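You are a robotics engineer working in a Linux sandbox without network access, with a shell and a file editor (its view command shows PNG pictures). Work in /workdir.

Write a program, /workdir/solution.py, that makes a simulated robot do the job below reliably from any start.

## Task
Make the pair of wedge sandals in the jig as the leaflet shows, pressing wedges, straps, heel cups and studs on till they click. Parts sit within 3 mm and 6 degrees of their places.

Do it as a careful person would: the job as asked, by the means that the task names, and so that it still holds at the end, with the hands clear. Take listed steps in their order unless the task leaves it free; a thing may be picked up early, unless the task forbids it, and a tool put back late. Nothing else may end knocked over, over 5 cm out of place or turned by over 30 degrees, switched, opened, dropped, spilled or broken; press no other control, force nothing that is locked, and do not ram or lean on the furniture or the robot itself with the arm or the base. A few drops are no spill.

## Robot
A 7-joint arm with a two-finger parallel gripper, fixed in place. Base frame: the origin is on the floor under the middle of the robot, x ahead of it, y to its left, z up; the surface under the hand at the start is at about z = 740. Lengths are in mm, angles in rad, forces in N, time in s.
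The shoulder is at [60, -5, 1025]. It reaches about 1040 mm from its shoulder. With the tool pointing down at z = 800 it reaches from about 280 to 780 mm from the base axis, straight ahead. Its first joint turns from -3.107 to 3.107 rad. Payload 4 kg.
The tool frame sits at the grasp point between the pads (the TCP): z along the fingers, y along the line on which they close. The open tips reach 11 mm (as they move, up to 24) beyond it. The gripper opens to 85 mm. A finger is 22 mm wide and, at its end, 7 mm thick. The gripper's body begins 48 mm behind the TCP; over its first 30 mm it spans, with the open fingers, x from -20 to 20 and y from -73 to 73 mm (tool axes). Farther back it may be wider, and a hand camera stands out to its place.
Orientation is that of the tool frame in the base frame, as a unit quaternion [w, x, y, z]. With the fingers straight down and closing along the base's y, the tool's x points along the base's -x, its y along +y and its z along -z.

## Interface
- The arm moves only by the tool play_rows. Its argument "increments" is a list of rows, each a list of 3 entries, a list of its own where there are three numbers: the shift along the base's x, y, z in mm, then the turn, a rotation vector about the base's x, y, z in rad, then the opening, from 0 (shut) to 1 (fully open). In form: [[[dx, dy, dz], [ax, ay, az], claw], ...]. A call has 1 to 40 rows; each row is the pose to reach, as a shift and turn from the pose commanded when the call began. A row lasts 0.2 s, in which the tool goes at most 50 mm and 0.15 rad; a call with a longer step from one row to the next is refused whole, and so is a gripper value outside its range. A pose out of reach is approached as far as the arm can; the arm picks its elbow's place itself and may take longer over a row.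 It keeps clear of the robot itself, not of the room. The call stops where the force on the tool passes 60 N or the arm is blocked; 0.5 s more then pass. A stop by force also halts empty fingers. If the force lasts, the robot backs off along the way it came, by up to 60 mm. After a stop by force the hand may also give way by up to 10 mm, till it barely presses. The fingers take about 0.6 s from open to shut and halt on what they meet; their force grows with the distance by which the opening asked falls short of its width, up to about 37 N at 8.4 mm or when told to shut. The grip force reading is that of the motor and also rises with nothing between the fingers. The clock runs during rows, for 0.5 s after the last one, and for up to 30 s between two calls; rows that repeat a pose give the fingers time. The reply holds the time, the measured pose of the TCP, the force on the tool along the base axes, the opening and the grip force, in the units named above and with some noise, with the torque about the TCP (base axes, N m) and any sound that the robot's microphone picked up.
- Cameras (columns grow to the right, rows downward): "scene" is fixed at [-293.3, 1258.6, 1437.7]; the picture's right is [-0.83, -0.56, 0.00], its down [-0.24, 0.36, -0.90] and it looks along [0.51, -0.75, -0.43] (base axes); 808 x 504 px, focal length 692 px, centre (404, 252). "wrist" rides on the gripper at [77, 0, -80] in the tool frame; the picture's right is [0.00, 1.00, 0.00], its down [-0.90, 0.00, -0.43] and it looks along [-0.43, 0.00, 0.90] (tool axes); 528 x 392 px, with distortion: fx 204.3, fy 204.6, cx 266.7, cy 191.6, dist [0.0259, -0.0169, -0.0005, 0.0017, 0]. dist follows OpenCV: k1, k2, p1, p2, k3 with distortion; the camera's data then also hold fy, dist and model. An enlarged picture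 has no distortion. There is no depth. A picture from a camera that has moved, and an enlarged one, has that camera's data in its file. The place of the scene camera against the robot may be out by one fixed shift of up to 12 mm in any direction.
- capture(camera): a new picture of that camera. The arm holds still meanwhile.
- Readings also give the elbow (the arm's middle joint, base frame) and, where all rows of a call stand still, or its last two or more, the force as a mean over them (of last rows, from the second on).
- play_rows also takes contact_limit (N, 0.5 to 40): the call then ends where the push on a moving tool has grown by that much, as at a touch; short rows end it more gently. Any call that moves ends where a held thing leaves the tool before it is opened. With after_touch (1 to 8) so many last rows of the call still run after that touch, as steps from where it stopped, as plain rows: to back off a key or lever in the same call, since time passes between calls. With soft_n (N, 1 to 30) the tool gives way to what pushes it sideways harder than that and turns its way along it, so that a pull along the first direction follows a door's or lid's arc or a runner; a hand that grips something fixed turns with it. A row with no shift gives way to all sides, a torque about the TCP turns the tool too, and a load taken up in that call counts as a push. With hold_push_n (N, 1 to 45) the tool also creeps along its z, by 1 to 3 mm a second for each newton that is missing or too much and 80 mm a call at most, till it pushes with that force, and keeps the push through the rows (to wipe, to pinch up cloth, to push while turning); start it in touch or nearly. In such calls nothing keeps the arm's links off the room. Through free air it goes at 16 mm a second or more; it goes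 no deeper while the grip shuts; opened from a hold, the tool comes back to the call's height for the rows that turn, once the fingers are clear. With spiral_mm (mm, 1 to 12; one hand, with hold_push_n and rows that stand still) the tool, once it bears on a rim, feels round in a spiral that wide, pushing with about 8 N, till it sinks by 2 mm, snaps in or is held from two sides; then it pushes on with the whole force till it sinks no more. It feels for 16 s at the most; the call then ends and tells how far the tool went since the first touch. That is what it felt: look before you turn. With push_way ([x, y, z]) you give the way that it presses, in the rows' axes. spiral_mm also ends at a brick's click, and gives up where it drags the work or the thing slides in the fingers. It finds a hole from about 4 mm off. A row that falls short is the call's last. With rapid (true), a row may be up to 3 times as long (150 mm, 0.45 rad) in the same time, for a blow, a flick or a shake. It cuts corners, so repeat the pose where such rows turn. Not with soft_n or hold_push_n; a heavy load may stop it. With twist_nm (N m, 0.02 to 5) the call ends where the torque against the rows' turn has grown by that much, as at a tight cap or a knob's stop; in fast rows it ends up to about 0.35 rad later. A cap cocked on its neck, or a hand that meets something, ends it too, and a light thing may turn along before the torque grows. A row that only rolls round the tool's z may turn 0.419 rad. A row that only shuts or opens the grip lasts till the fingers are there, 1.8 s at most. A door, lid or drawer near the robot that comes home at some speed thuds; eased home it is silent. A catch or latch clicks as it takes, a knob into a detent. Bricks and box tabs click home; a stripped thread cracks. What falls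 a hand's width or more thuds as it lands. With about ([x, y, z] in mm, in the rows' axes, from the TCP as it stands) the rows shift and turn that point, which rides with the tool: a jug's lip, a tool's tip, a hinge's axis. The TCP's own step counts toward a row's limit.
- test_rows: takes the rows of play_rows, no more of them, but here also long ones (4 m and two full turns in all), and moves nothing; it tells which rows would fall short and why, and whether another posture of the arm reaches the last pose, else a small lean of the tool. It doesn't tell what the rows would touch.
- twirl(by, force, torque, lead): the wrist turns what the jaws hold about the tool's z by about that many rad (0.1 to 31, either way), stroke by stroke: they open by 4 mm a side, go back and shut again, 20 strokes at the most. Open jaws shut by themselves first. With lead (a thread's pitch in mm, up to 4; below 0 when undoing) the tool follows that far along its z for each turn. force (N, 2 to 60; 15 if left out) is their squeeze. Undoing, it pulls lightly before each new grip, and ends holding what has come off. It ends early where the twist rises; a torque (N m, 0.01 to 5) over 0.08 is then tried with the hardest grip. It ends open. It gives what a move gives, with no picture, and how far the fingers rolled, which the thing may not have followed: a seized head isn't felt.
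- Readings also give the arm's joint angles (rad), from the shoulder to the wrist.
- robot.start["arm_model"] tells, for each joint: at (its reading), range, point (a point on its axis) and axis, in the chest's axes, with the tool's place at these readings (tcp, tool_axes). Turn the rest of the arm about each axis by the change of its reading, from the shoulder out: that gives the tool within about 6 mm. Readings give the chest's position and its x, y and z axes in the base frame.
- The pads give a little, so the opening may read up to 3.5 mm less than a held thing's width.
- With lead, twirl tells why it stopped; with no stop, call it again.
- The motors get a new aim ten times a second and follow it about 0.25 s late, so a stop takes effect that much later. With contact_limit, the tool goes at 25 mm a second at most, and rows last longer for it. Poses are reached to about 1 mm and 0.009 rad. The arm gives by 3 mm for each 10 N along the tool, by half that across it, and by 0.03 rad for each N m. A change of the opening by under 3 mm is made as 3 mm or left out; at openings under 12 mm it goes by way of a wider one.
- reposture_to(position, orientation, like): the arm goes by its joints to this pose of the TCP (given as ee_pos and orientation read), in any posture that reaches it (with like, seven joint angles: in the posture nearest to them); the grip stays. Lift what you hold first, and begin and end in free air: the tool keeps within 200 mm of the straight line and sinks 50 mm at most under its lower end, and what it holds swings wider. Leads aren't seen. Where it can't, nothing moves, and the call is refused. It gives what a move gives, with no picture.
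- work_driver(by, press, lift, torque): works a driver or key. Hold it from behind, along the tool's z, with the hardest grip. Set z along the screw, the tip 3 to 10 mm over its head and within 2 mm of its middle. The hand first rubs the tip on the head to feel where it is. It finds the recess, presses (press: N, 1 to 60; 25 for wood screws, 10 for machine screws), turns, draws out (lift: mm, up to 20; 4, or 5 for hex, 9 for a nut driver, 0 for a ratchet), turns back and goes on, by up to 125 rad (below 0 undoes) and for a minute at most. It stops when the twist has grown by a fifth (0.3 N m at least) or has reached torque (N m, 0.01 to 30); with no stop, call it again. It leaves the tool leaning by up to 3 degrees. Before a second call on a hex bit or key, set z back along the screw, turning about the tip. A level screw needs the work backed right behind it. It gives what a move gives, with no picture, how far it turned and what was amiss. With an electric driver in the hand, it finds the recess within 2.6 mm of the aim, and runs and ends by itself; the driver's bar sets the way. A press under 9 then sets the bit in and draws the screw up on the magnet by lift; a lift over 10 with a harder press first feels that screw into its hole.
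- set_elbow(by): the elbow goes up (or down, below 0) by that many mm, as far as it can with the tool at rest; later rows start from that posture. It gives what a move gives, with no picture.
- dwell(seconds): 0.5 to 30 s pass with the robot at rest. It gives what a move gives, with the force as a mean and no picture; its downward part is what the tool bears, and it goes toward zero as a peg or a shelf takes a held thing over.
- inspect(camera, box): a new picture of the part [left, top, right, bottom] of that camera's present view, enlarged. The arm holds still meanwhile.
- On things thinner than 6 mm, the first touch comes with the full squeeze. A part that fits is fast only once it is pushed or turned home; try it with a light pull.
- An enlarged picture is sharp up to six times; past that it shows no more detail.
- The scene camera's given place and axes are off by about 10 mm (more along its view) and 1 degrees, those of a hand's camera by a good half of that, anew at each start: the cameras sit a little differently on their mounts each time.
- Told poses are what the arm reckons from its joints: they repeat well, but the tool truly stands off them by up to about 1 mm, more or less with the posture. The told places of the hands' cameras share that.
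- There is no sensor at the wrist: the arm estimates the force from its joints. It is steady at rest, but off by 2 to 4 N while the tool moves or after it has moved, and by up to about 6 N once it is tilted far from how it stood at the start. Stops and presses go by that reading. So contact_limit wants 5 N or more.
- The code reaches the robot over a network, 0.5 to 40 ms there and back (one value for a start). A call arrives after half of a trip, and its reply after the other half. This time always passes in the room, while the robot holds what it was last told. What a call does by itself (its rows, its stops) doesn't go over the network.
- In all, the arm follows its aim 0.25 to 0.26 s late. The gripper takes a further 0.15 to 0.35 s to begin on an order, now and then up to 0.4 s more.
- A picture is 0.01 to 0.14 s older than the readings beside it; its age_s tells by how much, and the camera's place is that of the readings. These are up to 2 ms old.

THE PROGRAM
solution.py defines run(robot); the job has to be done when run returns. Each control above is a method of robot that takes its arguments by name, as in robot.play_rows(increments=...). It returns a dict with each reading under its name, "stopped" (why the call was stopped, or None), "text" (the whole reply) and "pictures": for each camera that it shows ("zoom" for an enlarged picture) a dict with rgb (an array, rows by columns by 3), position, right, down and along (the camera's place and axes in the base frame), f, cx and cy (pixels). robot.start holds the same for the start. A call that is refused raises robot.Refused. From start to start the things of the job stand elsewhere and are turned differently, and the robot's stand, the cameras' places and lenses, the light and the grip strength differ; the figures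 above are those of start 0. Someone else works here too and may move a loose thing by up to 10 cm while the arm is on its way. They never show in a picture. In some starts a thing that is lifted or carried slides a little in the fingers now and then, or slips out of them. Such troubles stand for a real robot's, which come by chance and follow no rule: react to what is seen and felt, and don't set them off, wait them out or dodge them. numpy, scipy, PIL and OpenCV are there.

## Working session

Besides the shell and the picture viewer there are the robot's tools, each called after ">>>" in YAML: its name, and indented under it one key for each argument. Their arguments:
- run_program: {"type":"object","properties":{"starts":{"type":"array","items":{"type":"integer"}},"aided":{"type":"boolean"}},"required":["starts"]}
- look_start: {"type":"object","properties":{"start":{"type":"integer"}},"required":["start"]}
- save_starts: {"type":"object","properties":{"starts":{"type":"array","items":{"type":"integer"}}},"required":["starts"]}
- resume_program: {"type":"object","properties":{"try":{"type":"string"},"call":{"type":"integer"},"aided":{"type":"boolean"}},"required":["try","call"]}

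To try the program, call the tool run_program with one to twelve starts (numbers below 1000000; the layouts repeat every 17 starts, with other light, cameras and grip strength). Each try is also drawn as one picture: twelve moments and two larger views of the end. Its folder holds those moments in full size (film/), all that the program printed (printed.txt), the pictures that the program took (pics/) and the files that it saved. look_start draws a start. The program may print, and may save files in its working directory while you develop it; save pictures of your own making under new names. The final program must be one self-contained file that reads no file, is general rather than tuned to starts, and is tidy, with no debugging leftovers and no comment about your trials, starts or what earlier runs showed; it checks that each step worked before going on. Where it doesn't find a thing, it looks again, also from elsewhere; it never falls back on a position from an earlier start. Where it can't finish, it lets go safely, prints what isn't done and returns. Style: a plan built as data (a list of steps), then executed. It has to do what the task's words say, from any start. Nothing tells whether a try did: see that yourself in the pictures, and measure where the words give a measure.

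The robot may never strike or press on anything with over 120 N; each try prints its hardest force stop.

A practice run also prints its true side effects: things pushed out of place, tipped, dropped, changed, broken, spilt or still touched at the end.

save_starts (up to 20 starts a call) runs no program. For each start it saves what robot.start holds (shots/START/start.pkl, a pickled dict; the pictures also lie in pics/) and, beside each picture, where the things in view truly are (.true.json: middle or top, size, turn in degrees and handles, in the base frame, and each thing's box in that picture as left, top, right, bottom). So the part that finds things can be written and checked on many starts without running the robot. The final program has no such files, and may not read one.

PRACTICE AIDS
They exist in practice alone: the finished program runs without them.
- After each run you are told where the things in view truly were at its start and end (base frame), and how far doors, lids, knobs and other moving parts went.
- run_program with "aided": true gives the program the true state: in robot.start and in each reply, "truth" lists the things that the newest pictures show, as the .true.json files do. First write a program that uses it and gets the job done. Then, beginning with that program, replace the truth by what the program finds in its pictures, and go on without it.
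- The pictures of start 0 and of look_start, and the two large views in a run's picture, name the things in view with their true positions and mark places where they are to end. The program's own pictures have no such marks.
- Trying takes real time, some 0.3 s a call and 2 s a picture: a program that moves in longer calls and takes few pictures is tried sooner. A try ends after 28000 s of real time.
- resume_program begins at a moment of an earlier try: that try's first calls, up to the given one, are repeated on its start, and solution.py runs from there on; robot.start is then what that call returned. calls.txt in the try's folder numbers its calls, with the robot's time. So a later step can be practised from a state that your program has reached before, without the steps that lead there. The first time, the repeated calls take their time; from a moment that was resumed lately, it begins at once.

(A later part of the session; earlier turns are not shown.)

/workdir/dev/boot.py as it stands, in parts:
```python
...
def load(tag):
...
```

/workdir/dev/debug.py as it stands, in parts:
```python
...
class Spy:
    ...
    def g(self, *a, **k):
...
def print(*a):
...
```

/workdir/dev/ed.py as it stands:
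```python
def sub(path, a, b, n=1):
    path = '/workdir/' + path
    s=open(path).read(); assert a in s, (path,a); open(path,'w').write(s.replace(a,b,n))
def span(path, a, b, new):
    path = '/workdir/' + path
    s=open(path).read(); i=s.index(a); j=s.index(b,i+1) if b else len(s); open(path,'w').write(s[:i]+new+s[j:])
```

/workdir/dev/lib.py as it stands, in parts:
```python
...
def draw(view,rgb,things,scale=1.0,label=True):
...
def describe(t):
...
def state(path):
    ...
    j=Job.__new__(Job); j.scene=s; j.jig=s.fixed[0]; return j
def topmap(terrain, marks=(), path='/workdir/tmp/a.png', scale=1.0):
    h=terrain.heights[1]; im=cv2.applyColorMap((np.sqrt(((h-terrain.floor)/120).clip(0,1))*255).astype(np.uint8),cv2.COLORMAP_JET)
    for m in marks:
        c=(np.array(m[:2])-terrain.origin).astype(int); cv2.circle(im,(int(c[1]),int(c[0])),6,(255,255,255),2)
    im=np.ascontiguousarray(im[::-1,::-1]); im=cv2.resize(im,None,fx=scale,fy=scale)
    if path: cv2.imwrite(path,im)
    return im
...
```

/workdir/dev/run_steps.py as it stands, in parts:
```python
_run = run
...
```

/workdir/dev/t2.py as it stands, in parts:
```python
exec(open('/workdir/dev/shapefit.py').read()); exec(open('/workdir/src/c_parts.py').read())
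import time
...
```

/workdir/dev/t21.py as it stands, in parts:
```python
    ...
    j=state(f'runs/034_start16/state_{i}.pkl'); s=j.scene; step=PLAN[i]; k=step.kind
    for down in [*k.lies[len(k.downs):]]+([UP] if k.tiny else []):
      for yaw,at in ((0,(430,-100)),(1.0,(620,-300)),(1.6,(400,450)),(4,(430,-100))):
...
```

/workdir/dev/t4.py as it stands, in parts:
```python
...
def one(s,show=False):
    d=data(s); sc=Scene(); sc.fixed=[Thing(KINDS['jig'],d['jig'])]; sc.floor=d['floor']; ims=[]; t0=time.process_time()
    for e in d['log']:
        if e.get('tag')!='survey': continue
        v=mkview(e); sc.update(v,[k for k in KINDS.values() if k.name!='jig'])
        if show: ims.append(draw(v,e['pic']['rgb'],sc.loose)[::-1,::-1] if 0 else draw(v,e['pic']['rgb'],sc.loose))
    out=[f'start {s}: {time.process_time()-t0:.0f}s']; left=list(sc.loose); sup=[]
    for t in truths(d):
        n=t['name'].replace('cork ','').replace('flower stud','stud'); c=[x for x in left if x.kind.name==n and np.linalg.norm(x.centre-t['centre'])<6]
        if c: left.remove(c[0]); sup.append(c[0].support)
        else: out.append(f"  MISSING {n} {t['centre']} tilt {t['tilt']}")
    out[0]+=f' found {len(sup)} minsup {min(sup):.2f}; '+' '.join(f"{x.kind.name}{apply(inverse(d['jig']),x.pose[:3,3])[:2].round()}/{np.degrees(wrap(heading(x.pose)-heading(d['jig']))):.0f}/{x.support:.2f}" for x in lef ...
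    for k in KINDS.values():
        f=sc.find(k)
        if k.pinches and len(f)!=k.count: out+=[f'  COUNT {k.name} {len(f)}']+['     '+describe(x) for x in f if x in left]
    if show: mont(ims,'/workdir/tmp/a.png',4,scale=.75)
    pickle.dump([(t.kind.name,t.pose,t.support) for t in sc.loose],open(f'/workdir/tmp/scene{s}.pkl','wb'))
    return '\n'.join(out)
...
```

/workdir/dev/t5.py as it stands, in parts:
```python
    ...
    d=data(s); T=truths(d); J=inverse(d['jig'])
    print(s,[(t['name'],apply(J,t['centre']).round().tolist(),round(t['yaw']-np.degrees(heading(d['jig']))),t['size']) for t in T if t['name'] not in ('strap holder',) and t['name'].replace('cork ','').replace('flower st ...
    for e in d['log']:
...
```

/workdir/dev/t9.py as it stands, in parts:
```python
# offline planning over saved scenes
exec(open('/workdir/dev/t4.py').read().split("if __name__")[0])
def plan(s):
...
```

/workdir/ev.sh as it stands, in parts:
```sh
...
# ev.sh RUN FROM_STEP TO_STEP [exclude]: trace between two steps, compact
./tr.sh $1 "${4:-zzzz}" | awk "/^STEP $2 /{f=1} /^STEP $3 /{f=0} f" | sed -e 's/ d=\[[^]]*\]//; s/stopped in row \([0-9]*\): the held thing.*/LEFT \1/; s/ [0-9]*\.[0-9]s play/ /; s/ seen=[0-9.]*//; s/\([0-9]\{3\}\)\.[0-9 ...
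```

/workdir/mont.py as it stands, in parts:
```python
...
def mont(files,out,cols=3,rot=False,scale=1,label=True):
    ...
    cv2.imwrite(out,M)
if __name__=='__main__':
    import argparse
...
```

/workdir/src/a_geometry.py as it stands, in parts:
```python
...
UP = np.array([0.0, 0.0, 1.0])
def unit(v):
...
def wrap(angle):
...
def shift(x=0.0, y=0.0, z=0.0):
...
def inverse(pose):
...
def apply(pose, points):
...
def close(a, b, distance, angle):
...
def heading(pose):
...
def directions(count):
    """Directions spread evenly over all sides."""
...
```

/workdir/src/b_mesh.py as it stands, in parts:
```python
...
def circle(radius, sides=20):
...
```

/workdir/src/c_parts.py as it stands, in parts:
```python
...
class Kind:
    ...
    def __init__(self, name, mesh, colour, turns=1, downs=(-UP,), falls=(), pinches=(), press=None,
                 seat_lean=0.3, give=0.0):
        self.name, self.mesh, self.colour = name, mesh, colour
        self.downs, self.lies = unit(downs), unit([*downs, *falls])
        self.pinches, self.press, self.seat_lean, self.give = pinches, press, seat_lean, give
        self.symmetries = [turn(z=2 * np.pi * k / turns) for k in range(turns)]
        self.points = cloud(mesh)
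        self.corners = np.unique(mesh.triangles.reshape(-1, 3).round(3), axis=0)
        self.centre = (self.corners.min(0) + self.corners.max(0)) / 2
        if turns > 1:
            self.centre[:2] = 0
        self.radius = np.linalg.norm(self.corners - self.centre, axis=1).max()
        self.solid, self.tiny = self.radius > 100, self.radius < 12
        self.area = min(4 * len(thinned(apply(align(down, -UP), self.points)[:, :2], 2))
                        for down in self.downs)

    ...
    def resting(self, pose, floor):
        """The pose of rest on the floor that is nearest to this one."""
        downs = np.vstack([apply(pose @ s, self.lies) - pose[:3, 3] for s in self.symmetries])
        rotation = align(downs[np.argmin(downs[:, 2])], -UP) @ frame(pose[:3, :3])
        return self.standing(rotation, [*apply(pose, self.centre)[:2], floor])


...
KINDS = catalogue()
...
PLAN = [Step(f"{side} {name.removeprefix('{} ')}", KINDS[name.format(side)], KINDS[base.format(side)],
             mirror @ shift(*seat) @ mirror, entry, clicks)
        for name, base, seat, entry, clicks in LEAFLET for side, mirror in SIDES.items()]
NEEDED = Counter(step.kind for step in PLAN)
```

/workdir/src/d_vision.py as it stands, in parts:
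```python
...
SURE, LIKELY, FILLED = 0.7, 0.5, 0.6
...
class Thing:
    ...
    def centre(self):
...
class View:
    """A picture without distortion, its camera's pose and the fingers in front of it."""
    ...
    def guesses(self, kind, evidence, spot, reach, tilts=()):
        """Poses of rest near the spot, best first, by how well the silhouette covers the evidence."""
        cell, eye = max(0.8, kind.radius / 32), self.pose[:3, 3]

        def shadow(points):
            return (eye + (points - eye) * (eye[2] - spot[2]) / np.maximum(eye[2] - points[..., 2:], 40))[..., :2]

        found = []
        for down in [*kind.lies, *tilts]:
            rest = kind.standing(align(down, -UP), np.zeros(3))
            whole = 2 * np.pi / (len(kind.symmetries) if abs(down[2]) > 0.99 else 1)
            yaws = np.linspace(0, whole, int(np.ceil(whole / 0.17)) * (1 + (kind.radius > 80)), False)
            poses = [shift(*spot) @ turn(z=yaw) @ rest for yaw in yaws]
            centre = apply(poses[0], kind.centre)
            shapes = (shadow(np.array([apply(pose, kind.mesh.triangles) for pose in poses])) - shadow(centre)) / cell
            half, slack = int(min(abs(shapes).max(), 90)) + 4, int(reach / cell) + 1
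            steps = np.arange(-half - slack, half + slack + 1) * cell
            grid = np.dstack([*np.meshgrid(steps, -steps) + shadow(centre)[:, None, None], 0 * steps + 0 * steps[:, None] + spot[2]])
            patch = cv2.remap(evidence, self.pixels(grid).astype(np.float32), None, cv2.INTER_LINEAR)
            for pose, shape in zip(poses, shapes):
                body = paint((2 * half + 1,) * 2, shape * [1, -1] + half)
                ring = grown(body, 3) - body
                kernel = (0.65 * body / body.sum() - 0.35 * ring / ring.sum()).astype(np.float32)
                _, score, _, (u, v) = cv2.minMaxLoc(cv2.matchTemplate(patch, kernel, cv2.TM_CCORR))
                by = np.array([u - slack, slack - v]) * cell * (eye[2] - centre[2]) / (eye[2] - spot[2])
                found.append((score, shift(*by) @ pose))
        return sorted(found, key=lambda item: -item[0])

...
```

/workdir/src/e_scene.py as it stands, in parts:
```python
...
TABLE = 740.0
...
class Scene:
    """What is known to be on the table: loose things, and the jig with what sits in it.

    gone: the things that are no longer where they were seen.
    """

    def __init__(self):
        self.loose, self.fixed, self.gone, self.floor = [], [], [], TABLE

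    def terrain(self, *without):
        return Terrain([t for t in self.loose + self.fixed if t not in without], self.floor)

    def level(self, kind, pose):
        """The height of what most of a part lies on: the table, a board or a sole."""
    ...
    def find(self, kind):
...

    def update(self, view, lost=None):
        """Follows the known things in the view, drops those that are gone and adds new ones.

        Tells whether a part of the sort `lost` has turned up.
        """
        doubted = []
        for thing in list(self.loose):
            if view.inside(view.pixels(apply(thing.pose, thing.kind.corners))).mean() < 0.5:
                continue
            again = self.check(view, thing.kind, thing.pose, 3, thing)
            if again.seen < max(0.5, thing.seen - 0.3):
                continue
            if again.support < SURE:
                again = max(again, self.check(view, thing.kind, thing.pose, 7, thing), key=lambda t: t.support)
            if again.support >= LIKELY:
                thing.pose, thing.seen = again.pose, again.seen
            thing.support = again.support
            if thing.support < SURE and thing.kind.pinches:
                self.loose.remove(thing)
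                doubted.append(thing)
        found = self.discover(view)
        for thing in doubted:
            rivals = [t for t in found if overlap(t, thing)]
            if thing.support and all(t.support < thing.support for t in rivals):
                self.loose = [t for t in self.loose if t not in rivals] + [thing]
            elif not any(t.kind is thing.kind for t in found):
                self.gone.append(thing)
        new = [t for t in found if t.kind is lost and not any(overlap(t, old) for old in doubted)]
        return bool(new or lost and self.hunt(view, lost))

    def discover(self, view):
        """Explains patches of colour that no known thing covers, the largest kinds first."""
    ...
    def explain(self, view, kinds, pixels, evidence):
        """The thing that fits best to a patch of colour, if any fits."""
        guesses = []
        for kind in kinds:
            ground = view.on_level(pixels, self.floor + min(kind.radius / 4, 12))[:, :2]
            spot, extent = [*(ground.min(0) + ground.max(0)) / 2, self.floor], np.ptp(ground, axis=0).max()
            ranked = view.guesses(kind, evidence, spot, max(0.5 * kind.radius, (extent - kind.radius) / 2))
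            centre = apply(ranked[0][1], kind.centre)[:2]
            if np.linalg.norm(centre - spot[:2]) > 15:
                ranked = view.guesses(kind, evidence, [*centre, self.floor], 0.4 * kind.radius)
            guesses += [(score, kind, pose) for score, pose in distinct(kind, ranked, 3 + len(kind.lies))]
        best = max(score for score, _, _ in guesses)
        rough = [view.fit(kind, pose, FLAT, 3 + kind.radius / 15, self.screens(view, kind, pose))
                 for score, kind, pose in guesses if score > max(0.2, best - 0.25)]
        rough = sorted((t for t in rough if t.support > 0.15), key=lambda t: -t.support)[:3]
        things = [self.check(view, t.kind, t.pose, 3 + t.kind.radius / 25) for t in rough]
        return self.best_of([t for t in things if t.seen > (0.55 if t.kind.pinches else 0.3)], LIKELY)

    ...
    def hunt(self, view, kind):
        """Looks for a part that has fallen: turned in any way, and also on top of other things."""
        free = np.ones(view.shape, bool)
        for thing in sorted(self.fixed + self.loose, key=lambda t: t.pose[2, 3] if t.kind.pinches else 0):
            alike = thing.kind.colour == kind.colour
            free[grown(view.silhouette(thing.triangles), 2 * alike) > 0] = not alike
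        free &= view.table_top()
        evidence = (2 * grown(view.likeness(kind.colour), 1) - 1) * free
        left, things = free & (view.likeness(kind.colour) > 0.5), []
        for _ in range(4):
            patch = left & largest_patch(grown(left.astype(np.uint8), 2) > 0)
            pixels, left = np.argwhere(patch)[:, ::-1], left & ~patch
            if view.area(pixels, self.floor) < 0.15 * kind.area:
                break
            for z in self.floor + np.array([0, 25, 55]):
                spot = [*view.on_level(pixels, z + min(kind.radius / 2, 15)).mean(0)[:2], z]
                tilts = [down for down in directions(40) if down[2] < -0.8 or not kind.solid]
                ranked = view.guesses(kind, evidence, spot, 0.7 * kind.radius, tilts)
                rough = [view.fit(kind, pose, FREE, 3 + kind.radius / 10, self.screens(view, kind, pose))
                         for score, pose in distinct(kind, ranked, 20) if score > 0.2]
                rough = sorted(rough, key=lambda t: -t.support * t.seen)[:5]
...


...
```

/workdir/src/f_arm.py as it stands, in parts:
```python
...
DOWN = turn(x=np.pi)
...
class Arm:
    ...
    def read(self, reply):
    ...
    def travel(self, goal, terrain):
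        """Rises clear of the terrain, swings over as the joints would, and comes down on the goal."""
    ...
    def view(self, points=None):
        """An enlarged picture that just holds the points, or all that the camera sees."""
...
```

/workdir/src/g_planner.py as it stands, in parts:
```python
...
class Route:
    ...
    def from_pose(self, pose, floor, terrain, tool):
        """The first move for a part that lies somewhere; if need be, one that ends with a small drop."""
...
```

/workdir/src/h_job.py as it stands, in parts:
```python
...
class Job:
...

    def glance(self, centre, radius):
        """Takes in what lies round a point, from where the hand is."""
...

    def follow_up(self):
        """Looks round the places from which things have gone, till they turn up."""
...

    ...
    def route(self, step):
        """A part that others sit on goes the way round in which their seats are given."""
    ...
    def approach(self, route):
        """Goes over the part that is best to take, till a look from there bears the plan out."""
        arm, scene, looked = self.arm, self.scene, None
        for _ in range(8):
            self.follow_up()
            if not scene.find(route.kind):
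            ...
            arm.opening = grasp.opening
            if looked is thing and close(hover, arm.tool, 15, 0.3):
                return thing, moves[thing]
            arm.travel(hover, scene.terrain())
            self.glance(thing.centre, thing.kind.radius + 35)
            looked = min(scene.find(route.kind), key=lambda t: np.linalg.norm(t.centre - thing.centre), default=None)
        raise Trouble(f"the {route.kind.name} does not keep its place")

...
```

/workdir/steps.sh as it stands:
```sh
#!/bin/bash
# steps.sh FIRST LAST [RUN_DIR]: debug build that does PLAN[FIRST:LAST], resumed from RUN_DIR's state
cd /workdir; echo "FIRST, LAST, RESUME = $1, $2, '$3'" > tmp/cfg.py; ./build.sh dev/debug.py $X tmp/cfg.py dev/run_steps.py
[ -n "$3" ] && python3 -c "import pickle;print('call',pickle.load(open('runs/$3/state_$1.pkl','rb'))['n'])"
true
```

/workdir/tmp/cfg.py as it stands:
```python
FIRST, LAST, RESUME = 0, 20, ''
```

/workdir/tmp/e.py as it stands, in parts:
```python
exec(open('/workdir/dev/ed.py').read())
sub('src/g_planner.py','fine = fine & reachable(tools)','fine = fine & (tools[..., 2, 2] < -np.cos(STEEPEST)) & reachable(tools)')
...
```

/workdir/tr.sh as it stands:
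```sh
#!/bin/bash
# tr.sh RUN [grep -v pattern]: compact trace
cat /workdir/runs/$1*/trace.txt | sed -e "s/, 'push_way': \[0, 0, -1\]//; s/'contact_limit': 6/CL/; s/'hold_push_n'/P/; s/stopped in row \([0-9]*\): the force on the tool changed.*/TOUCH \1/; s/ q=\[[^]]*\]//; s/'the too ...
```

```bash
cd /workdir; python3 - <<'EOF'
exec(open('/workdir/dev/ed.py').read())
sub('dev/t4.py',"sc.update(v,[k for k in KINDS.values() if k.name!='jig'])","sc.update(v)")
sub('dev/t4.py',"len(f)!=k.count","len(f)!=NEEDED[k]")
sub('dev/t4.py',"""; '+' '.join(f"{x.kind.name}{apply(inverse(d['jig']),x.pose[:3,3])[:2].round()}/{np.degrees(wrap(heading(x.pose)-heading(d['jig']))):.0f}/{x.support:.2f}" for x in left if not x.kind.pinches)""","'")
EOF
time python3 dev/t4.py 2>&1 | cut -c1-110
```

```text
start 0: 27s found 16 minsup 0.66
  COUNT narrow strap 3
     narrow strap     c=[631.3   4.5 749.2] yaw=-53.8 tilt=90.0 sup=0.87 seen=1.00
     narrow strap     c=[ 790.9 -168.8  770. ] yaw=-4.5 tilt=90.0 sup=0.60 seen=1.00
  COUNT heel cup 3
     heel cup         c=[ 743.4 -283.8  761.1] yaw=-14.5 tilt=0.0 sup=0.81 seen=1.00
     heel cup         c=[813.3 -97.5 771.4] yaw=-95.7 tilt=84.5 sup=0.64 seen=1.00
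start 1: 28s found 16 minsup 0.57
  COUNT heel cup 3
     heel cup         c=[625.2  52.6 761.9] yaw=90.7 tilt=0.0 sup=0.90 seen=1.00
     heel cup         c=[814.1   0.5 767.6] yaw=-91.9 tilt=80.1 sup=0.73 seen=1.00
  COUNT stud 3
     stud             c=[462.4 -37.7 747.3] yaw=9.1 tilt=0.0 sup=0.81 seen=1.00
     stud             c=[851.7 264.9 748. ] yaw=1.8 tilt=17.7 sup=0.76 seen=1.00
start 2: 33s found 16 minsup 0.64
  COUNT narrow strap 8
     narrow strap     c=[735.1 194.9 772.6] yaw=-19.4 tilt=88.7 sup=0.73 seen=1.00
     narrow strap     c=[750.7 292.6 771.8] yaw=3.8 tilt=8.8 sup=0.28 seen=1.00
     narrow strap     c=[749.2  34.8 770.9] yaw=-63.6 tilt=92.5 sup=0.51 seen=1.00
     narrow strap     c=[760.7 -93.6 769.2] yaw=-23.8 tilt=90.5 sup=0.65 seen=1.00
     narrow strap     c=[ 661.8 -391.5  749.7] yaw=30.0 tilt=90.0 sup=0.83 seen=1.00
     narrow strap     c=[ 759.7 -541.   770.8] yaw=90.1 tilt=10.1 sup=0.19 seen=1.00
     narrow strap     c=[ 759.5 -462.7  771.4] yaw=90.4 tilt=10.1 sup=0.15 seen=1.00
  COUNT heel cup 3
     heel cup         c=[591.2 -42.7 761.6] yaw=-90.0 tilt=0.0 sup=0.84 seen=1.00
     heel cup         c=[770.  -23.4 762. ] yaw=95.6 tilt=91.7 sup=0.66 seen=1.00
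  COUNT stud 3
     stud             c=[780.1 243.1 748.1] yaw=-16.1 tilt=90.0 sup=0.60 seen=1.00
     stud             c=[ 744.7 -205.8  747.1] yaw=1.6 tilt=0.0 sup=0.85 seen=1.00
start 3: 31s found 16 minsup 0.63
  COUNT stud 3
     stud             c=[884.  395.6 747.6] yaw=136.7 tilt=88.3 sup=0.57 seen=1.00
     stud             c=[ 678.1 -242.2  746.1] yaw=1.1 tilt=0.0 sup=0.74 seen=1.00
start 4: 32s found 16 minsup 0.52
  COUNT narrow strap 7
     narrow strap     c=[ 585.7 -478.6  748.8] yaw=-55.2 tilt=90.0 sup=0.84 seen=0.91
     narrow strap     c=[ 804.4 -165.2  771.9] yaw=39.6 tilt=93.5 sup=0.57 seen=1.00
     narrow strap     c=[ 618.6 -385.2  775.9] yaw=-145.1 tilt=85.9 sup=0.50 seen=1.00
     narrow strap     c=[ 645.  -384.2  770.8] yaw=91.4 tilt=163.7 sup=0.63 seen=0.88
     narrow strap     c=[ 807.9 -491.2  776.5] yaw=90.4 tilt=10.1 sup=0.29 seen=1.00
     narrow strap     c=[ 811.4 -552.4  769.1] yaw=105.4 tilt=0.0 sup=0.08 seen=0.87
  COUNT heel cup 3
     heel cup         c=[823.1 -89.9 758.9] yaw=-88.0 tilt=84.8 sup=0.64 seen=1.00
     heel cup         c=[ 726.  -155.8  760.7] yaw=-84.0 tilt=0.0 sup=0.91 seen=1.00
start 5: 31s found 16 minsup 0.60
  COUNT stud 3
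     stud             c=[575.5 709.7 747.2] yaw=178.1 tilt=81.5 sup=0.59 seen=1.00
     stud             c=[507.2 579.1 746.6] yaw=49.7 tilt=90.0 sup=0.72 seen=1.00
start 6: 32s found 15 minsup 0.56
  MISSING right toe strap [741.0, 362.0, 757.0] tilt 79
  COUNT narrow strap 3
     narrow strap     c=[458.9 335.8 768.9] yaw=48.6 tilt=0.0 sup=0.94 seen=1.00
     narrow strap     c=[760.3 217.6 773.5] yaw=45.8 tilt=90.0 sup=0.67 seen=0.82
  COUNT left toe strap 2
     left toe strap   c=[741.8 362.6 757.7] yaw=-139.4 tilt=83.1 sup=0.64 seen=1.00
  COUNT right toe strap 0
start 7: 35s found 16 minsup 0.69
  COUNT narrow strap 6
     narrow strap     c=[ 391.7 -406.4  748.9] yaw=-17.8 tilt=90.0 sup=0.89 seen=1.00
     narrow strap     c=[825.7 -32.4 769.2] yaw=36.6 tilt=88.0 sup=0.59 seen=1.00
     narrow strap     c=[822.   89.  770.3] yaw=-64.0 tilt=83.8 sup=0.60 seen=1.00
     narrow strap     c=[821.6  11.2 774.3] yaw=91.2 tilt=8.1 sup=0.58 seen=1.00
     narrow strap     c=[ 807.2 -445.3  779.1] yaw=89.8 tilt=10.7 sup=0.30 seen=1.00
  COUNT stud 3
     stud             c=[868.5 298.4 746.3] yaw=0.9 tilt=0.0 sup=0.55 seen=1.00
     stud             c=[734.5  16.6 746.3] yaw=7.1 tilt=0.0 sup=0.41 seen=1.00
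start 8: 30s found 16 minsup 0.64
  COUNT narrow strap 4
     narrow strap     c=[813.2  56.5 769.3] yaw=53.8 tilt=91.9 sup=0.65 seen=1.00
     narrow strap     c=[ 733.1 -162.   749. ] yaw=-87.0 tilt=90.0 sup=0.87 seen=1.00
     narrow strap     c=[813.7 -75.2 770.4] yaw=45.6 tilt=95.8 sup=0.58 seen=0.86
  COUNT instep strap 3
     instep strap     c=[821.2  -8.3 768. ] yaw=46.1 tilt=92.6 sup=0.52 seen=0.85
     instep strap     c=[681.2 -97.1 751.9] yaw=134.3 tilt=93.4 sup=0.89 seen=0.96
  COUNT stud 3
     stud             c=[858.2 255.1 747.4] yaw=9.0 tilt=90.0 sup=0.66 seen=1.00
     stud             c=[ 791.5 -158.3  746.4] yaw=9.2 tilt=0.0 sup=0.77 seen=1.00
start 9: 33s found 15 minsup 0.31
  MISSING large flower [640.0, -13.0, 743.0] tilt 0
  COUNT narrow strap 5
     narrow strap     c=[841.8 257.9 768.2] yaw=178.7 tilt=155.3 sup=0.11 seen=0.74
     narrow strap     c=[653.2 -16.8 752.5] yaw=-105.6 tilt=80.4 sup=0.85 seen=0.73
     narrow strap     c=[ 786.1 -128.   770.1] yaw=178.4 tilt=90.0 sup=0.56 seen=1.00
     narrow strap     c=[ 810.1 -235.8  769.7] yaw=89.7 tilt=5.7 sup=0.49 seen=1.00
  COUNT large flower 1
start 10: 30s found 15 minsup 0.63
  MISSING right toe strap [571.0, -115.0, 760.0] tilt 100
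  COUNT stud 3
     stud             c=[826.7 286.8 746.4] yaw=1.4 tilt=19.1 sup=0.76 seen=1.00
     stud             c=[ 783.4 -169.5  746.6] yaw=98.8 tilt=76.4 sup=0.65 seen=1.00
  COUNT right toe strap 0
start 11: 35s found 17 minsup 0.67
  COUNT narrow strap 7
     narrow strap     c=[846.2 299.6 768.7] yaw=178.7 tilt=162.1 sup=0.14 seen=1.00
     narrow strap     c=[905.3 294.7 769.3] yaw=-3.0 tilt=157.8 sup=0.12 seen=0.61
     narrow strap     c=[814.   43.3 768.9] yaw=86.4 tilt=6.5 sup=0.53 seen=1.00
     narrow strap     c=[807.5 -82.6 769. ] yaw=-11.0 tilt=90.0 sup=0.63 seen=1.00
     narrow strap     c=[866.3 -36.4 769. ] yaw=3.8 tilt=90.0 sup=0.58 seen=1.00
  COUNT heel cup 3
     heel cup         c=[630.7  38.  760.1] yaw=-102.7 tilt=0.0 sup=0.84 seen=1.00
     heel cup         c=[827.5 -15.2 758. ] yaw=-93.4 tilt=90.0 sup=0.57 seen=1.00
  COUNT stud 3
     stud             c=[881.8 241.7 746.6] yaw=128.1 tilt=90.0 sup=0.51 seen=1.00
     stud             c=[756.9 220.4 745.5] yaw=0.8 tilt=0.0 sup=0.44 seen=1.00
start 12: 31s found 17 minsup 0.58
  COUNT narrow strap 3
     narrow strap     c=[ 802.7 -183.8  769. ] yaw=73.7 tilt=101.1 sup=0.57 seen=0.99
start 13: 34s found 14 minsup 0.68
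  MISSING left toe strap [152.0, 709.0, 756.0] tilt 85
  MISSING right toe strap [651.0, 238.0, 761.0] tilt 82
  COUNT narrow strap 4
     narrow strap     c=[783.1 213.  748.1] yaw=170.8 tilt=90.0 sup=0.86 seen=1.00
     narrow strap     c=[626.5 534.2 771.4] yaw=-21.6 tilt=82.5 sup=0.67 seen=1.00
     narrow strap     c=[839.6 309.7 768.4] yaw=133.6 tilt=161.9 sup=0.37 seen=1.00
  COUNT heel cup 3
     heel cup         c=[509.6 399.  760.1] yaw=-39.8 tilt=0.0 sup=0.83 seen=1.00
     heel cup         c=[716.1 467.8 758.9] yaw=-45.8 tilt=82.6 sup=0.58 seen=1.00
  COUNT stud 3
     stud             c=[564.5 678.7 747.5] yaw=175.7 tilt=79.1 sup=0.62 seen=1.00
     stud             c=[722.2 377.4 745.5] yaw=2.0 tilt=0.0 sup=0.81 seen=1.00
  COUNT left toe strap 2
     left toe strap   c=[150.1 711.  750. ] yaw=-66.5 tilt=90.0 sup=0.75 seen=0.84
     left toe strap   c=[652.4 239.3 754.1] yaw=19.6 tilt=90.0 sup=0.63 seen=1.00
  COUNT right toe strap 0
start 14: 29s found 17 minsup 0.62
  COUNT heel cup 3
     heel cup         c=[ 688.  -310.1  761. ] yaw=-60.9 tilt=0.0 sup=0.89 seen=1.00
     heel cup         c=[780.8 -23.6 758.9] yaw=-86.8 tilt=90.0 sup=0.52 seen=1.00
  COUNT stud 3
     stud             c=[820.6 243.9 747.5] yaw=93.0 tilt=90.0 sup=0.54 seen=1.00
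     stud             c=[704.3 252.6 747.5] yaw=13.7 tilt=90.0 sup=0.54 seen=1.00
start 15: 32s found 18 minsup 0.59
  COUNT narrow strap 3
     narrow strap     c=[747.  232.7 771.3] yaw=52.8 tilt=87.6 sup=0.37 seen=0.89
  COUNT heel cup 3
     heel cup         c=[595.9  28.3 760.2] yaw=-0.5 tilt=0.0 sup=0.83 seen=1.00
     heel cup         c=[769.4 -80.7 770.8] yaw=-88.4 tilt=81.8 sup=0.55 seen=1.00
start 16: 28s found 16 minsup 0.67
  COUNT narrow strap 4
     narrow strap     c=[685.9 -11.7 749.3] yaw=100.0 tilt=90.0 sup=0.93 seen=1.00
     narrow strap     c=[ 757.8 -441.5  775.5] yaw=45.5 tilt=84.1 sup=0.59 seen=1.00
     narrow strap     c=[ 759.4 -359.   770.1] yaw=22.2 tilt=92.2 sup=0.54 seen=1.00
  COUNT heel cup 3
     heel cup         c=[587.3 112.8 761.2] yaw=47.9 tilt=0.0 sup=0.92 seen=1.00
     heel cup         c=[782.7   4.8 759.3] yaw=88.1 tilt=96.6 sup=0.66 seen=1.00
real	4m33.195s
user	8m50.734s
sys	0m0.472s
```

```bash
cd /workdir; cat > dev/t22.py <<'EOF'
exec(open('/workdir/dev/lib.py').read())
for run,st,n in (('034_start10',9,3),('034_start11',9,8),('034_start12',11,8)):
    L=pickle.load(open(f'runs/{run}/log.pkl','rb'))
    for e in L[-n:]:
        j=state(f'runs/{run}/state_{st}.pkl'); s=j.scene; k=PLAN[st].kind; s.loose=[t for t in s.loose if t.kind is not k]
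        v=View(e['pic'],e['tool']@e['mount'],e['fingers'].astype(float),e['blue']); t0=time.time()
        f=s.discover(v); print(run,f'f={v.f:.0f} {time.time()-t0:.0f}s',[describe(t)[:75] for t in f if t.kind is k])
EOF
python3 dev/t22.py
```

```text
034_start10 f=333 1s ['narrow strap     c=[ 383.8 -152.4  767. ] yaw=-147.2 tilt=163.8 sup=0.92 se']
034_start10 f=333 1s ['narrow strap     c=[ 384.  -151.6  768.8] yaw=-146.9 tilt=162.5 sup=0.90 se']
034_start10 f=333 1s ['narrow strap     c=[ 383.2 -152.2  767.1] yaw=-147.3 tilt=164.0 sup=0.97 se']
034_start11 f=333 2s ['narrow strap     c=[564.9 201.2 768.9] yaw=-161.9 tilt=90.0 sup=0.59 seen=1', 'narrow strap     c=[556.1 223.1 768.4] yaw=112.0 tilt=0.0 sup=0.83 seen=0.5']
034_start11 f=396 1s ['narrow strap     c=[556.  222.3 766.6] yaw=-68.2 tilt=163.7 sup=0.83 seen=1']
034_start11 f=333 1s ['narrow strap     c=[556.8 224.3 768.3] yaw=-68.3 tilt=162.5 sup=0.93 seen=1']
034_start11 f=393 1s ['narrow strap     c=[555.4 222.2 766.4] yaw=-68.2 tilt=163.7 sup=0.84 seen=1']
034_start11 f=1059 1s ['narrow strap     c=[555.6 222.6 766.7] yaw=-68.1 tilt=163.6 sup=0.89 seen=0']
034_start11 f=333 1s ['narrow strap     c=[556.1 223.8 768.3] yaw=-68.0 tilt=162.5 sup=0.93 seen=1']
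034_start11 f=390 1s ['narrow strap     c=[555.9 222.2 766.4] yaw=-68.1 tilt=163.8 sup=0.84 seen=1']
034_start11 f=1058 1s ['narrow strap     c=[555.7 222.4 766.7] yaw=-68.1 tilt=163.7 sup=0.90 seen=0']
034_start12 f=330 1s ['instep strap     c=[ 527.8 -208.5  766.4] yaw=91.2 tilt=90.0 sup=0.86 seen=']
034_start12 f=330 1s ['instep strap     c=[ 527.2 -208.8  766.4] yaw=51.4 tilt=90.0 sup=0.80 seen=']
034_start12 f=330 1s ['instep strap     c=[ 527.4 -208.4  766.4] yaw=-98.9 tilt=90.0 sup=0.91 seen']
034_start12 f=330 1s ['instep strap     c=[ 527.4 -208.7  766.3] yaw=-46.6 tilt=90.0 sup=0.78 seen']
034_start12 f=330 1s ['instep strap     c=[ 528.4 -208.7  769.2] yaw=-33.3 tilt=92.1 sup=0.95 seen']
034_start12 f=330 1s ['instep strap     c=[ 527.4 -208.4  766.4] yaw=-97.7 tilt=90.0 sup=0.94 seen']
034_start12 f=330 0s ['instep strap     c=[ 527.9 -208.1  766.4] yaw=-2.4 tilt=90.0 sup=0.97 seen=']
034_start12 f=330 1s ['instep strap     c=[ 527.2 -208.6  766.3] yaw=-7.8 tilt=90.0 sup=0.76 seen=']
```

```bash
cd /workdir; cat > dev/t4.py <<'EOF'
import os; os.environ['OPENBLAS_NUM_THREADS']='1'
exec(open('/workdir/dev/lib.py').read()); cv2.setNumThreads(1)
exec(os.environ.get('X',''))
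def truths(s):
    d=pickle.load(open(sorted(glob.glob(f'/workdir/runs/009_start{s}/log.pkl')+glob.glob(f'/workdir/runs/01[01]_start{s}/log.pkl'))[0],'rb')); T={}
    for e in d['log']:
        for t in e['truth'] or []: T[(t['name'],*t['centre'])]=t
    return list(T.values())
def one(s,show=False):
    run=[r for r in sorted(glob.glob(f'/workdir/runs/0[0-3]?_start{s}')) if os.path.exists(r+'/state_0.pkl') and os.path.exists(r+'/log.pkl')][-1]
    sc=state(run+'/state_0.pkl').scene; sc.loose=[]; n=pickle.load(open(run+'/state_0.pkl','rb'))['n']; ims=[]; t0=time.process_time()
    for e in [e for e in pickle.load(open(run+'/log.pkl','rb')) if e['n']<=n][-10:]:
        v=View(e['pic'],e['tool']@e['mount'],e['fingers'].astype(float),e['blue']); sc.update(v)
        if show: ims.append(draw(v,e['pic']['rgb'],sc.loose))
    out=f'{s}: {time.process_time()-t0:.0f}s'; left=[t for t in sc.loose if t.kind.pinches]; short=lambda x: f"{x.kind.name}{x.centre.round()} t{np.degrees(np.arccos(x.pose[2,2].clip(-1,1))):.0f} s{x.support:.2f}"
    for t in truths(s):
        n=t['name'].replace('cork ','').replace('flower stud','stud'); c=[x for x in left if x.kind.name==n and np.linalg.norm(x.centre-t['centre'])<6]
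        if c: left.remove(c[0])
        elif n in KINDS: out+=f" MISS {n}{t['centre']} t{t['tilt']};"
    for k in NEEDED:
        f=sc.find(k)
        if len(f)!=NEEDED[k]: out+=f' N={len(f)} {k.name}: '+', '.join(short(x)[len(k.name):] for x in sorted(f,key=lambda t:t.support)[:max(len(f)-NEEDED[k],0)])+';'
    out+=''.join(' FELL '+short(x) for x in sc.loose if x.kind.pinches and max(-(d@(x.pose@sy)[2,:3]) for d in x.kind.downs for sy in x.kind.symmetries)<0.8 and len(sc.find(x.kind))<=NEEDED[x.kind])
    if show: mont(ims,'/workdir/tmp/a.png',4,scale=.75)
    return out
if __name__=='__main__':
    S=[int(a) for a in sys.argv[1:]] or range(17)
    if len(S)==1: print(one(S[0],True))
    else:
        import multiprocessing as mp
        with mp.Pool(2) as p:
            for o in p.imap(one,S): print(o,flush=True)
EOF
time python3 dev/t4.py 1 2 3 4 5 6 7 8 9 10 11 12 14 15 16 2>&1 | cut -c1-330; X='
for k in KINDS.values(): k.lies=k.downs' python3 dev/t4.py 1 2 3 4 5 6 7 8 9 10 11 12 14 15 16 2>&1 | cut -c1-330
```

```text
1: 22s FELL stud[462. -37. 748.] t90 s0.58
2: 23s
3: 27s FELL stud[751. 301. 747.] t90 s0.55 FELL stud[ 678. -242.  746.] t92 s0.60
4: 22s
5: 22s MISS right toe strap[764.0, 323.0, 751.0] t91; N=2 left toe strap: [766. 326. 750.] t90 s0.68; N=0 right toe strap: ;
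6: 25s N=1 stud: ; FELL stud[430. 654. 747.] t90 s0.65
7: 23s
8: 22s MISS large flower[660.0, 169.0, 743.0] t0; N=1 large flower: ;
9: 25s MISS large flower[640.0, -13.0, 743.0] t0; N=3 narrow strap: [ 636. -348.  775.] t162 s0.50; N=1 large flower: ; FELL stud[693. 283. 749.] t90 s0.63 FELL stud[743. -87. 749.] t90 s0.41
10: 22s MISS left toe strap[513.0, 579.0, 755.0] t113; N=0 left toe strap: ; N=2 right toe strap: [513. 575. 755.] t112 s0.52; N=1 stud: ;
11: 24s FELL stud[746. 422. 746.] t90 s0.72 FELL stud[758. 218. 746.] t90 s0.69
12: 22s FELL stud[710.  44. 747.] t90 s0.35 FELL stud[644.  36. 747.] t90 s0.70
14: 27s FELL stud[703. 251. 748.] t90 s0.77
15: 26s MISS stud[497.0, -85.0, 746.0] t0; N=1 stud: ; FELL stud[ 679. -293.  747.] t90 s0.57
16: 22s
1: 15s
2: 14s
3: 16s
4: 16s N=3 narrow strap: [ 616. -377.  774.] t14 s0.59;
5: 14s MISS right toe strap[764.0, 323.0, 751.0] t91; N=2 left toe strap: [766. 326. 750.] t90 s0.68; N=0 right toe strap: ;
6: 18s N=1 stud: ;
7: 16s
8: 15s MISS large flower[660.0, 169.0, 743.0] t0; N=1 large flower: ;
9: 18s MISS large flower[640.0, -13.0, 743.0] t0; N=1 large flower: ;
10: 16s MISS left toe strap[513.0, 579.0, 755.0] t113; N=2 right toe strap: [513. 575. 755.] t112 s0.52; N=1 stud: ;
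11: 18s
12: 16s
14: 16s
15: 15s
16: 13s
real	3m9.801s
user	5m53.244s
sys	0m1.527s
```

```bash
cd /workdir; cat > tmp/e.py <<'EOF'
exec(open('/workdir/dev/ed.py').read())
sub('src/d_vision.py','for down in [*kind.lies, *tilts]:','for down in [*kind.downs, *tilts]:')
sub('src/c_parts.py','''self.downs, self.lies = unit(downs), unit([*downs, *falls])''','''self.downs, self.falls = unit(downs), [unit(down) for down in falls]''')
sub('src/c_parts.py','''apply(pose @ s, self.lies) - pose[:3, 3]''','''apply(pose @ s, [*self.downs, *self.falls]) - pose[:3, 3]''')
sub('src/e_scene.py','''tilts = [down for down in directions(40)''','''tilts = kind.falls + [down for down in directions(40)''')
sub('src/e_scene.py','''    gone: the things that are no longer where they were seen.
''','''    gone: the things that are no longer where they were seen. upset: the sorts that may have tipped over.
''')
sub('src/e_scene.py','self.loose, self.fixed, self.gone, self.floor = [], [], [], TABLE','self.loose, self.fixed, self.gone, self.upset, self.floor = [], [], [], set(), TABLE')
sub('src/e_scene.py','''    def update(self, view, lost=None):
        """Follows the known things in the view, drops those that are gone and adds new ones.

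        Tells whether a part of the sort `lost` has turned up.
        """
        doubted = []
''','''    def update(self, view, lost=None, suspect=None):
        """Follows the known things in the view, drops those that are gone and adds new ones.

        The suspect, like all that fit poorly, has to hold out against other readings of the picture.
        Tells whether a part of the sort `lost` has turned up.
        """
        doubted = []
        self.upset.add(lost)
''')
sub('src/e_scene.py','if thing.support < SURE and thing.kind.pinches:','if thing.support < SURE and thing.kind.pinches or thing is suspect:')
sub('src/e_scene.py','all(t.support < thing.support for t in rivals)','all(t.support < thing.support + 0.03 for t in rivals)')
sub('src/e_scene.py','''            ranked = view.guesses(kind, evidence, spot, max(0.5 * kind.radius, (extent - kind.radius) / 2))
''','''            tilts = kind.falls if kind in self.upset else []
            ranked = view.guesses(kind, evidence, spot, max(0.5 * kind.radius, (extent - kind.radius) / 2), tilts)
''')
sub('src/e_scene.py','self.floor], 0.4 * kind.radius)','self.floor], 0.4 * kind.radius, tilts)')
sub('src/e_scene.py','3 + len(kind.lies))]','4 + len(tilts))]')
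span('src/h_job.py','    def glance(','    def follow_up','''    def glance(self, thing):
        """Takes a close look at a thing and what lies round it, from where the hand is."""
        around = thing.centre + level(circle(thing.kind.radius + 35, 12), 0)
        self.scene.update(self.arm.view(np.vstack([around, around + 20 * UP])), suspect=thing)

''')
sub('src/h_job.py','self.glance(thing.centre, thing.kind.radius + 35)','self.glance(thing)')
sub('dev/t21.py','k.lies[len(k.downs):]','k.falls')
EOF
python3 tmp/e.py; grep -n "lies" src/*.py | grep -v '"""\|part that\|lies on'; f() { sed -e 's/ d=\[[^]]*\]//; s/stopped in row \([0-9]*\): the held thing.*/LEFT \1/; s/ [0-9]*\.[0-9]s play/ /; s/ seen=[0-9.]*//; s/\([0-9]\{3\}\)\.[0-9]*/\1/g' | cut -c1-120; }; ./tr.sh 034_start14 'w=[0-9.]*/[01] $' | grep -B6 -A7 "^!!.*taken" | f;  ./tr.sh 034_start15 | grep -B5 -A1 "^!!.*met" | f; ./tr.sh 034_start12 'w=[0-9.]*/[01] $' | grep -B16 "^!!.*keep its" | f
```

```text
 #472 [16] p=[435, -312, 874] F=[-1.6, 1.0, 0.1] w=0.0/34 LEFT 6
!! right instep strap: LEFT 6
 HUNT instep strap 4s instep strap c=[ 532 -531 773 ] yaw=69.0 tilt=117 sup=0.76
 + instep strap c=[ 532 -531 773 ] yaw=69.0 tilt=117 sup=0.76
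 + instep strap c=[ 537 -548 750] yaw=-87.4 tilt=90.0 sup=0.92
 - instep strap c=[ 532 -531 773 ] yaw=69.0 tilt=117 sup=0.00
!! right instep strap: the instep strap can't be taken
 PICK instep strap c=[ 537 -548 750] yaw=-87.2 tilt=90.0 sup=0.90 w=53.2 lean=45 goal=[ 529 -548 763]
 #488 [1] p=[528, -548, 762] F=[-3.3, 0.3, 5.5] w=53.2/22 
 #489 [4] p=[529, -548, 784] F=[-0.3, -1.4, 2.0] w=53.2/22 
 #490 [21] p=[354, -448, 806] F=[-3.3, 1.4, 1.1] w=53.2/22 
 load sup=0.83 moved [-0.89 -0.22 0.34] [ 0.2 0.5 -0.1]
 REST [ 348 -459 740] [ 0. 0. -30.] price=7.5 goal=[ 355 -448 788]
 #492 [2] p=[355, -447, 800] F=[-2.7, 1.7, 1.0] w=53.2/22 
--
 #652 [5] {P: 10.0} p=[472, 108, 850] F=[-4.8, 0.0, 10.0] w=30.8/43 
 #653 [5] {P: 3.0} p=[472, 108, 851] F=[-3.1, 0.5, 3.6] w=30.8/42 
 SEEN [ 0.18 -0.25 1.1 ] [-0.27 -0. -0.04] mis=1.2 sup=0.84
STEP 17 right small flower call=656 t=1149 cpu=198
 + stud c=[729 66.1 746] yaw=-0.0 tilt=0.0 sup=0.67
 - stud c=[729 66.1 746] yaw=8.8 tilt=0.0 sup=0.65
!! right small flower: the small flower can't be taken
 + stud c=[728 68.2 747] yaw=6.4 tilt=16.1 sup=0.51
 - stud c=[729 66.1 746] yaw=-0.0 tilt=0.0 sup=0.45
 PICK small flower c=[667 34.7 743] yaw=37.2 tilt=0.0 sup=0.84 w=27.8 lean=0 goal=[666 34.74 764]
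 #666 [10] {CL} p=[667, 34.9, 762] F=[-1.0, 1.0, 2.0] w=37.6/0 TOUCH 10
 #668 [1] p=[667, 34.8, 763] F=[0.0, 1.0, 1.5] w=30.0/43 
 #669 [4] p=[667, 34.9, 790] F=[-1.1, 0.1, -0.8] w=30.0/43 
 #670 [10] p=[473, -7.6, 880] F=[-2.6, 0.4, 1.3] w=30.0/43 
STEP 12 left heel cup call=414 t=769 cpu=155
 #415 [13] p=[596, 39.7, 834] F=[1.3, 0.6, -4.4] w=66.1/0 
 PICK heel cup c=[595 28.5 759] yaw=-0.7 tilt=0.7 sup=0.79 w=55.6 lean=0 goal=[595 39.31 776]
 #417 [3] p=[595, 39.3, 810] F=[-0.9, -0.2, -3.7] w=66.1/0 
 #419 [8] {CL} p=[595, 39.0, 792] F=[1.8, 2.2, -2.0] w=66.1/0 TOUCH 5
!! left heel cup: the fingers met something
 #420 [9] p=[595, 39.1, 909] F=[1.1, 0.6, -3.8] w=66.1/0 
 PICK right toe strap c=[ 416 -430 771] yaw=149 tilt=0.0 sup=0.82 w=21.7 lean=0 goal=[ 416 -430 798]
 #231 [1] p=[416, -430, 798] F=[-0.7, 0.8, 0.2] w=21.6/42 
 #232 [4] p=[416, -430, 823] F=[-0.3, 0.3, -0.5] w=21.6/42 
 #233 [18] p=[520, -58.1, 861] F=[0.3, -0.1, 0.1] w=21.6/43 
 load sup=0.63 moved [-0.48 -0.93 0.71] [ 0.6 -0.4 0.2]
 #235 [3] p=[520, -58.6, 850] F=[-0.9, 1.0, 0.4] w=21.6/43 
 load sup=0.60 moved [0.02 0.01 0.02] [-0. -0.1 -0. ]
 levelfit right wedge sup=0.72 off=0.5
 base [ 0.23 0.07 -0.38] [ 0.02 -0.1 0.09]
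 #237 [4] p=[521, -58.5, 846] F=[-1.4, 0.4, 0.6] w=21.6/43 
 AIMED goal=[521 -58.67 833] off [ 0.02 0.17 12.75] [ 0.07 0.21 -0.04]
 #238 [14] {CL} p=[521, -58.4, 835] F=[-1.3, 1.6, 1.6] w=21.6/43 TOUCH 14
 #239 [5] {P: 20.0} p=[521, -58.5, 833] F=[-6.2, 1.1, 17.7] w=21.6/43 {'heard': 'snap'}
 #240 [5] {P: 3.0} p=[521, -58.6, 833] F=[-1.7, 1.6, 3.3] w=21.6/43 
 SEEN [ 1.79 0.31 -2.42] [-0.06 -0.05 -0.1 ] mis=3.0 sup=0.78
STEP 8 left narrow strap call=243 t=434 cpu=79
!! left narrow strap: the narrow strap does not keep its place
```

```bash
cd /workdir; f() { sed -e 's/ d=\[[^]]*\]//; s/stopped in row \([0-9]*\): the held thing.*/LEFT \1/; s/ [0-9]*\.[0-9]s play/ /; s/ seen=[0-9.]*//; s/\([0-9]\{3\}\)\.[0-9]*/\1/g' | cut -c1-120; }; grep -A22 "^STEP 8" runs/034_start12/trace.txt | grep -v view | sed 's/F=.*q=/q=/' | f; cat > dev/t23.py <<'EOF'
exec(open('/workdir/dev/lib.py').read())
j=state('runs/034_start12/state_8.pkl'); s=j.scene; step=PLAN[8]; r=j.route(step)
tool=shift(520,-58,900)@DOWN
for i in range(6):
    ms={t:r.from_pose(t.pose,s.floor,s.terrain(t),tool) for t in s.find(step.kind)}
    t=min(ms,key=lambda t:ms[t].price-4*t.support); g=ms[t].grasp
    tool=shift(z=40+t.kind.radius/2)@t.pose@g.pose
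    print([(t.centre.round(),round(t.support,2),round(m.price,2)) for t,m in ms.items()],g.width,tool[:3,3])
EOF
python3 dev/t23.py
```

```text
STEP 8 left narrow strap call=243 t=434 cpu=79
   #244 [13]  p=[728, -337, 822] q=[-0.9  1.  -0.6  1.4  0.3  0.1  0.4]  
   #246 [21]  p=[752, -302, 874] q=[-0.5  1.1  0.1  0.7 -0.4  1.1 -2. ]  
   #247 [6]  p=[734, -336, 822] F=[0.6, 1.5, 0.0] w=69.6/0   
   #249 [21]  p=[762, -310, 860] q=[-0.9  1.  -0.7  1.3  0.   0.3  0.2]  
   #250 [5]  p=[730, -337, 822] F=[-0.6, 0.8, 1.9] w=69.6/0   
   #252 [21]  p=[748, -308, 871] q=[-0.5  1.1  0.1  0.7 -0.4  1.2 -2.1]  
   #253 [5]  p=[734, -337, 822] F=[-0.2, 1.7, -0.3] w=69.6/0   
   #255 [21]  p=[763, -309, 860] q=[-0.9  1.  -0.7  1.3  0.   0.3  0.2]  
   #256 [5]  p=[730, -337, 822] F=[-0.9, 1.5, 2.7] w=69.6/0   
   #258 [21]  p=[748, -308, 870] q=[-0.5  1.1  0.2  0.7 -0.4  1.2 -2.1]  
   #259 [5]  p=[733, -336, 822] F=[-0.6, 1.1, 0.5] w=69.6/0   
   #261 [21]  p=[762, -308, 860] q=[-0.9  1.  -0.6  1.3 -0.   0.3  0.2]  
   #262 [5]  p=[731, -337, 823] F=[-0.3, 0.6, 1.5] w=69.6/0   
   #264 [21]  p=[748, -308, 870] q=[-0.5  1.1  0.2  0.7 -0.4  1.2 -2.1]  
   #265 [5]  p=[733, -336, 823] F=[-0.9, 1.2, -0.2] w=69.6/0   
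[(array([822., 303., 749.]), np.float64(0.73), np.float64(23.25)), (array([ 730., -337.,  749.]), np.float64(0.8), np.float64(14.83))] 59.700000000000045 [ 729.   -336.91  822.93]
[(array([822., 303., 749.]), np.float64(0.73), np.float64(23.42)), (array([ 730., -337.,  749.]), np.float64(0.8), np.float64(12.84))] 59.700000000000045 [ 729.   -336.91  822.93]
[(array([822., 303., 749.]), np.float64(0.73), np.float64(23.42)), (array([ 730., -337.,  749.]), np.float64(0.8), np.float64(12.84))] 59.700000000000045 [ 729.   -336.91  822.93]
[(array([822., 303., 749.]), np.float64(0.73), np.float64(23.42)), (array([ 730., -337.,  749.]), np.float64(0.8), np.float64(12.84))] 59.700000000000045 [ 729.   -336.91  822.93]
[(array([822., 303., 749.]), np.float64(0.73), np.float64(23.42)), (array([ 730., -337.,  749.]), np.float64(0.8), np.float64(12.84))] 59.700000000000045 [ 729.   -336.91  822.93]
[(array([822., 303., 749.]), np.float64(0.73), np.float64(23.42)), (array([ 730., -337.,  749.]), np.float64(0.8), np.float64(12.84))] 59.700000000000045 [ 729.   -336.91  822.93]
```

```bash
cd /workdir; cat > tmp/e.py <<'EOF'
exec(open('/workdir/dev/ed.py').read())
sub('src/h_job.py','''        arm, scene, looked = self.arm, self.scene, None
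        for _ in range(8):
''','''        arm, scene, looked = self.arm, self.scene, []
        for _ in range(8):
''')
sub('src/h_job.py','''            if looked is thing and close(hover, arm.tool, 15, 0.3):
                return thing, moves[thing]
            arm.travel(hover, scene.terrain())
            self.glance(thing)
            looked = min(scene.find(route.kind), key=lambda t: np.linalg.norm(t.centre - thing.centre), default=None)
''','''            if thing in looked and close(hover, arm.tool, 15, 0.3):
                return thing, moves[thing]
            arm.travel(hover, scene.terrain())
            if looked.count(thing) > 1:
                return thing, moves[thing]
            self.glance(thing)
            looked += [t for t in scene.find(route.kind) if np.linalg.norm(t.centre - thing.centre) < 15]
''')
EOF
python3 tmp/e.py; ./steps.sh 0 20
```

```text
2023 solution.py
```

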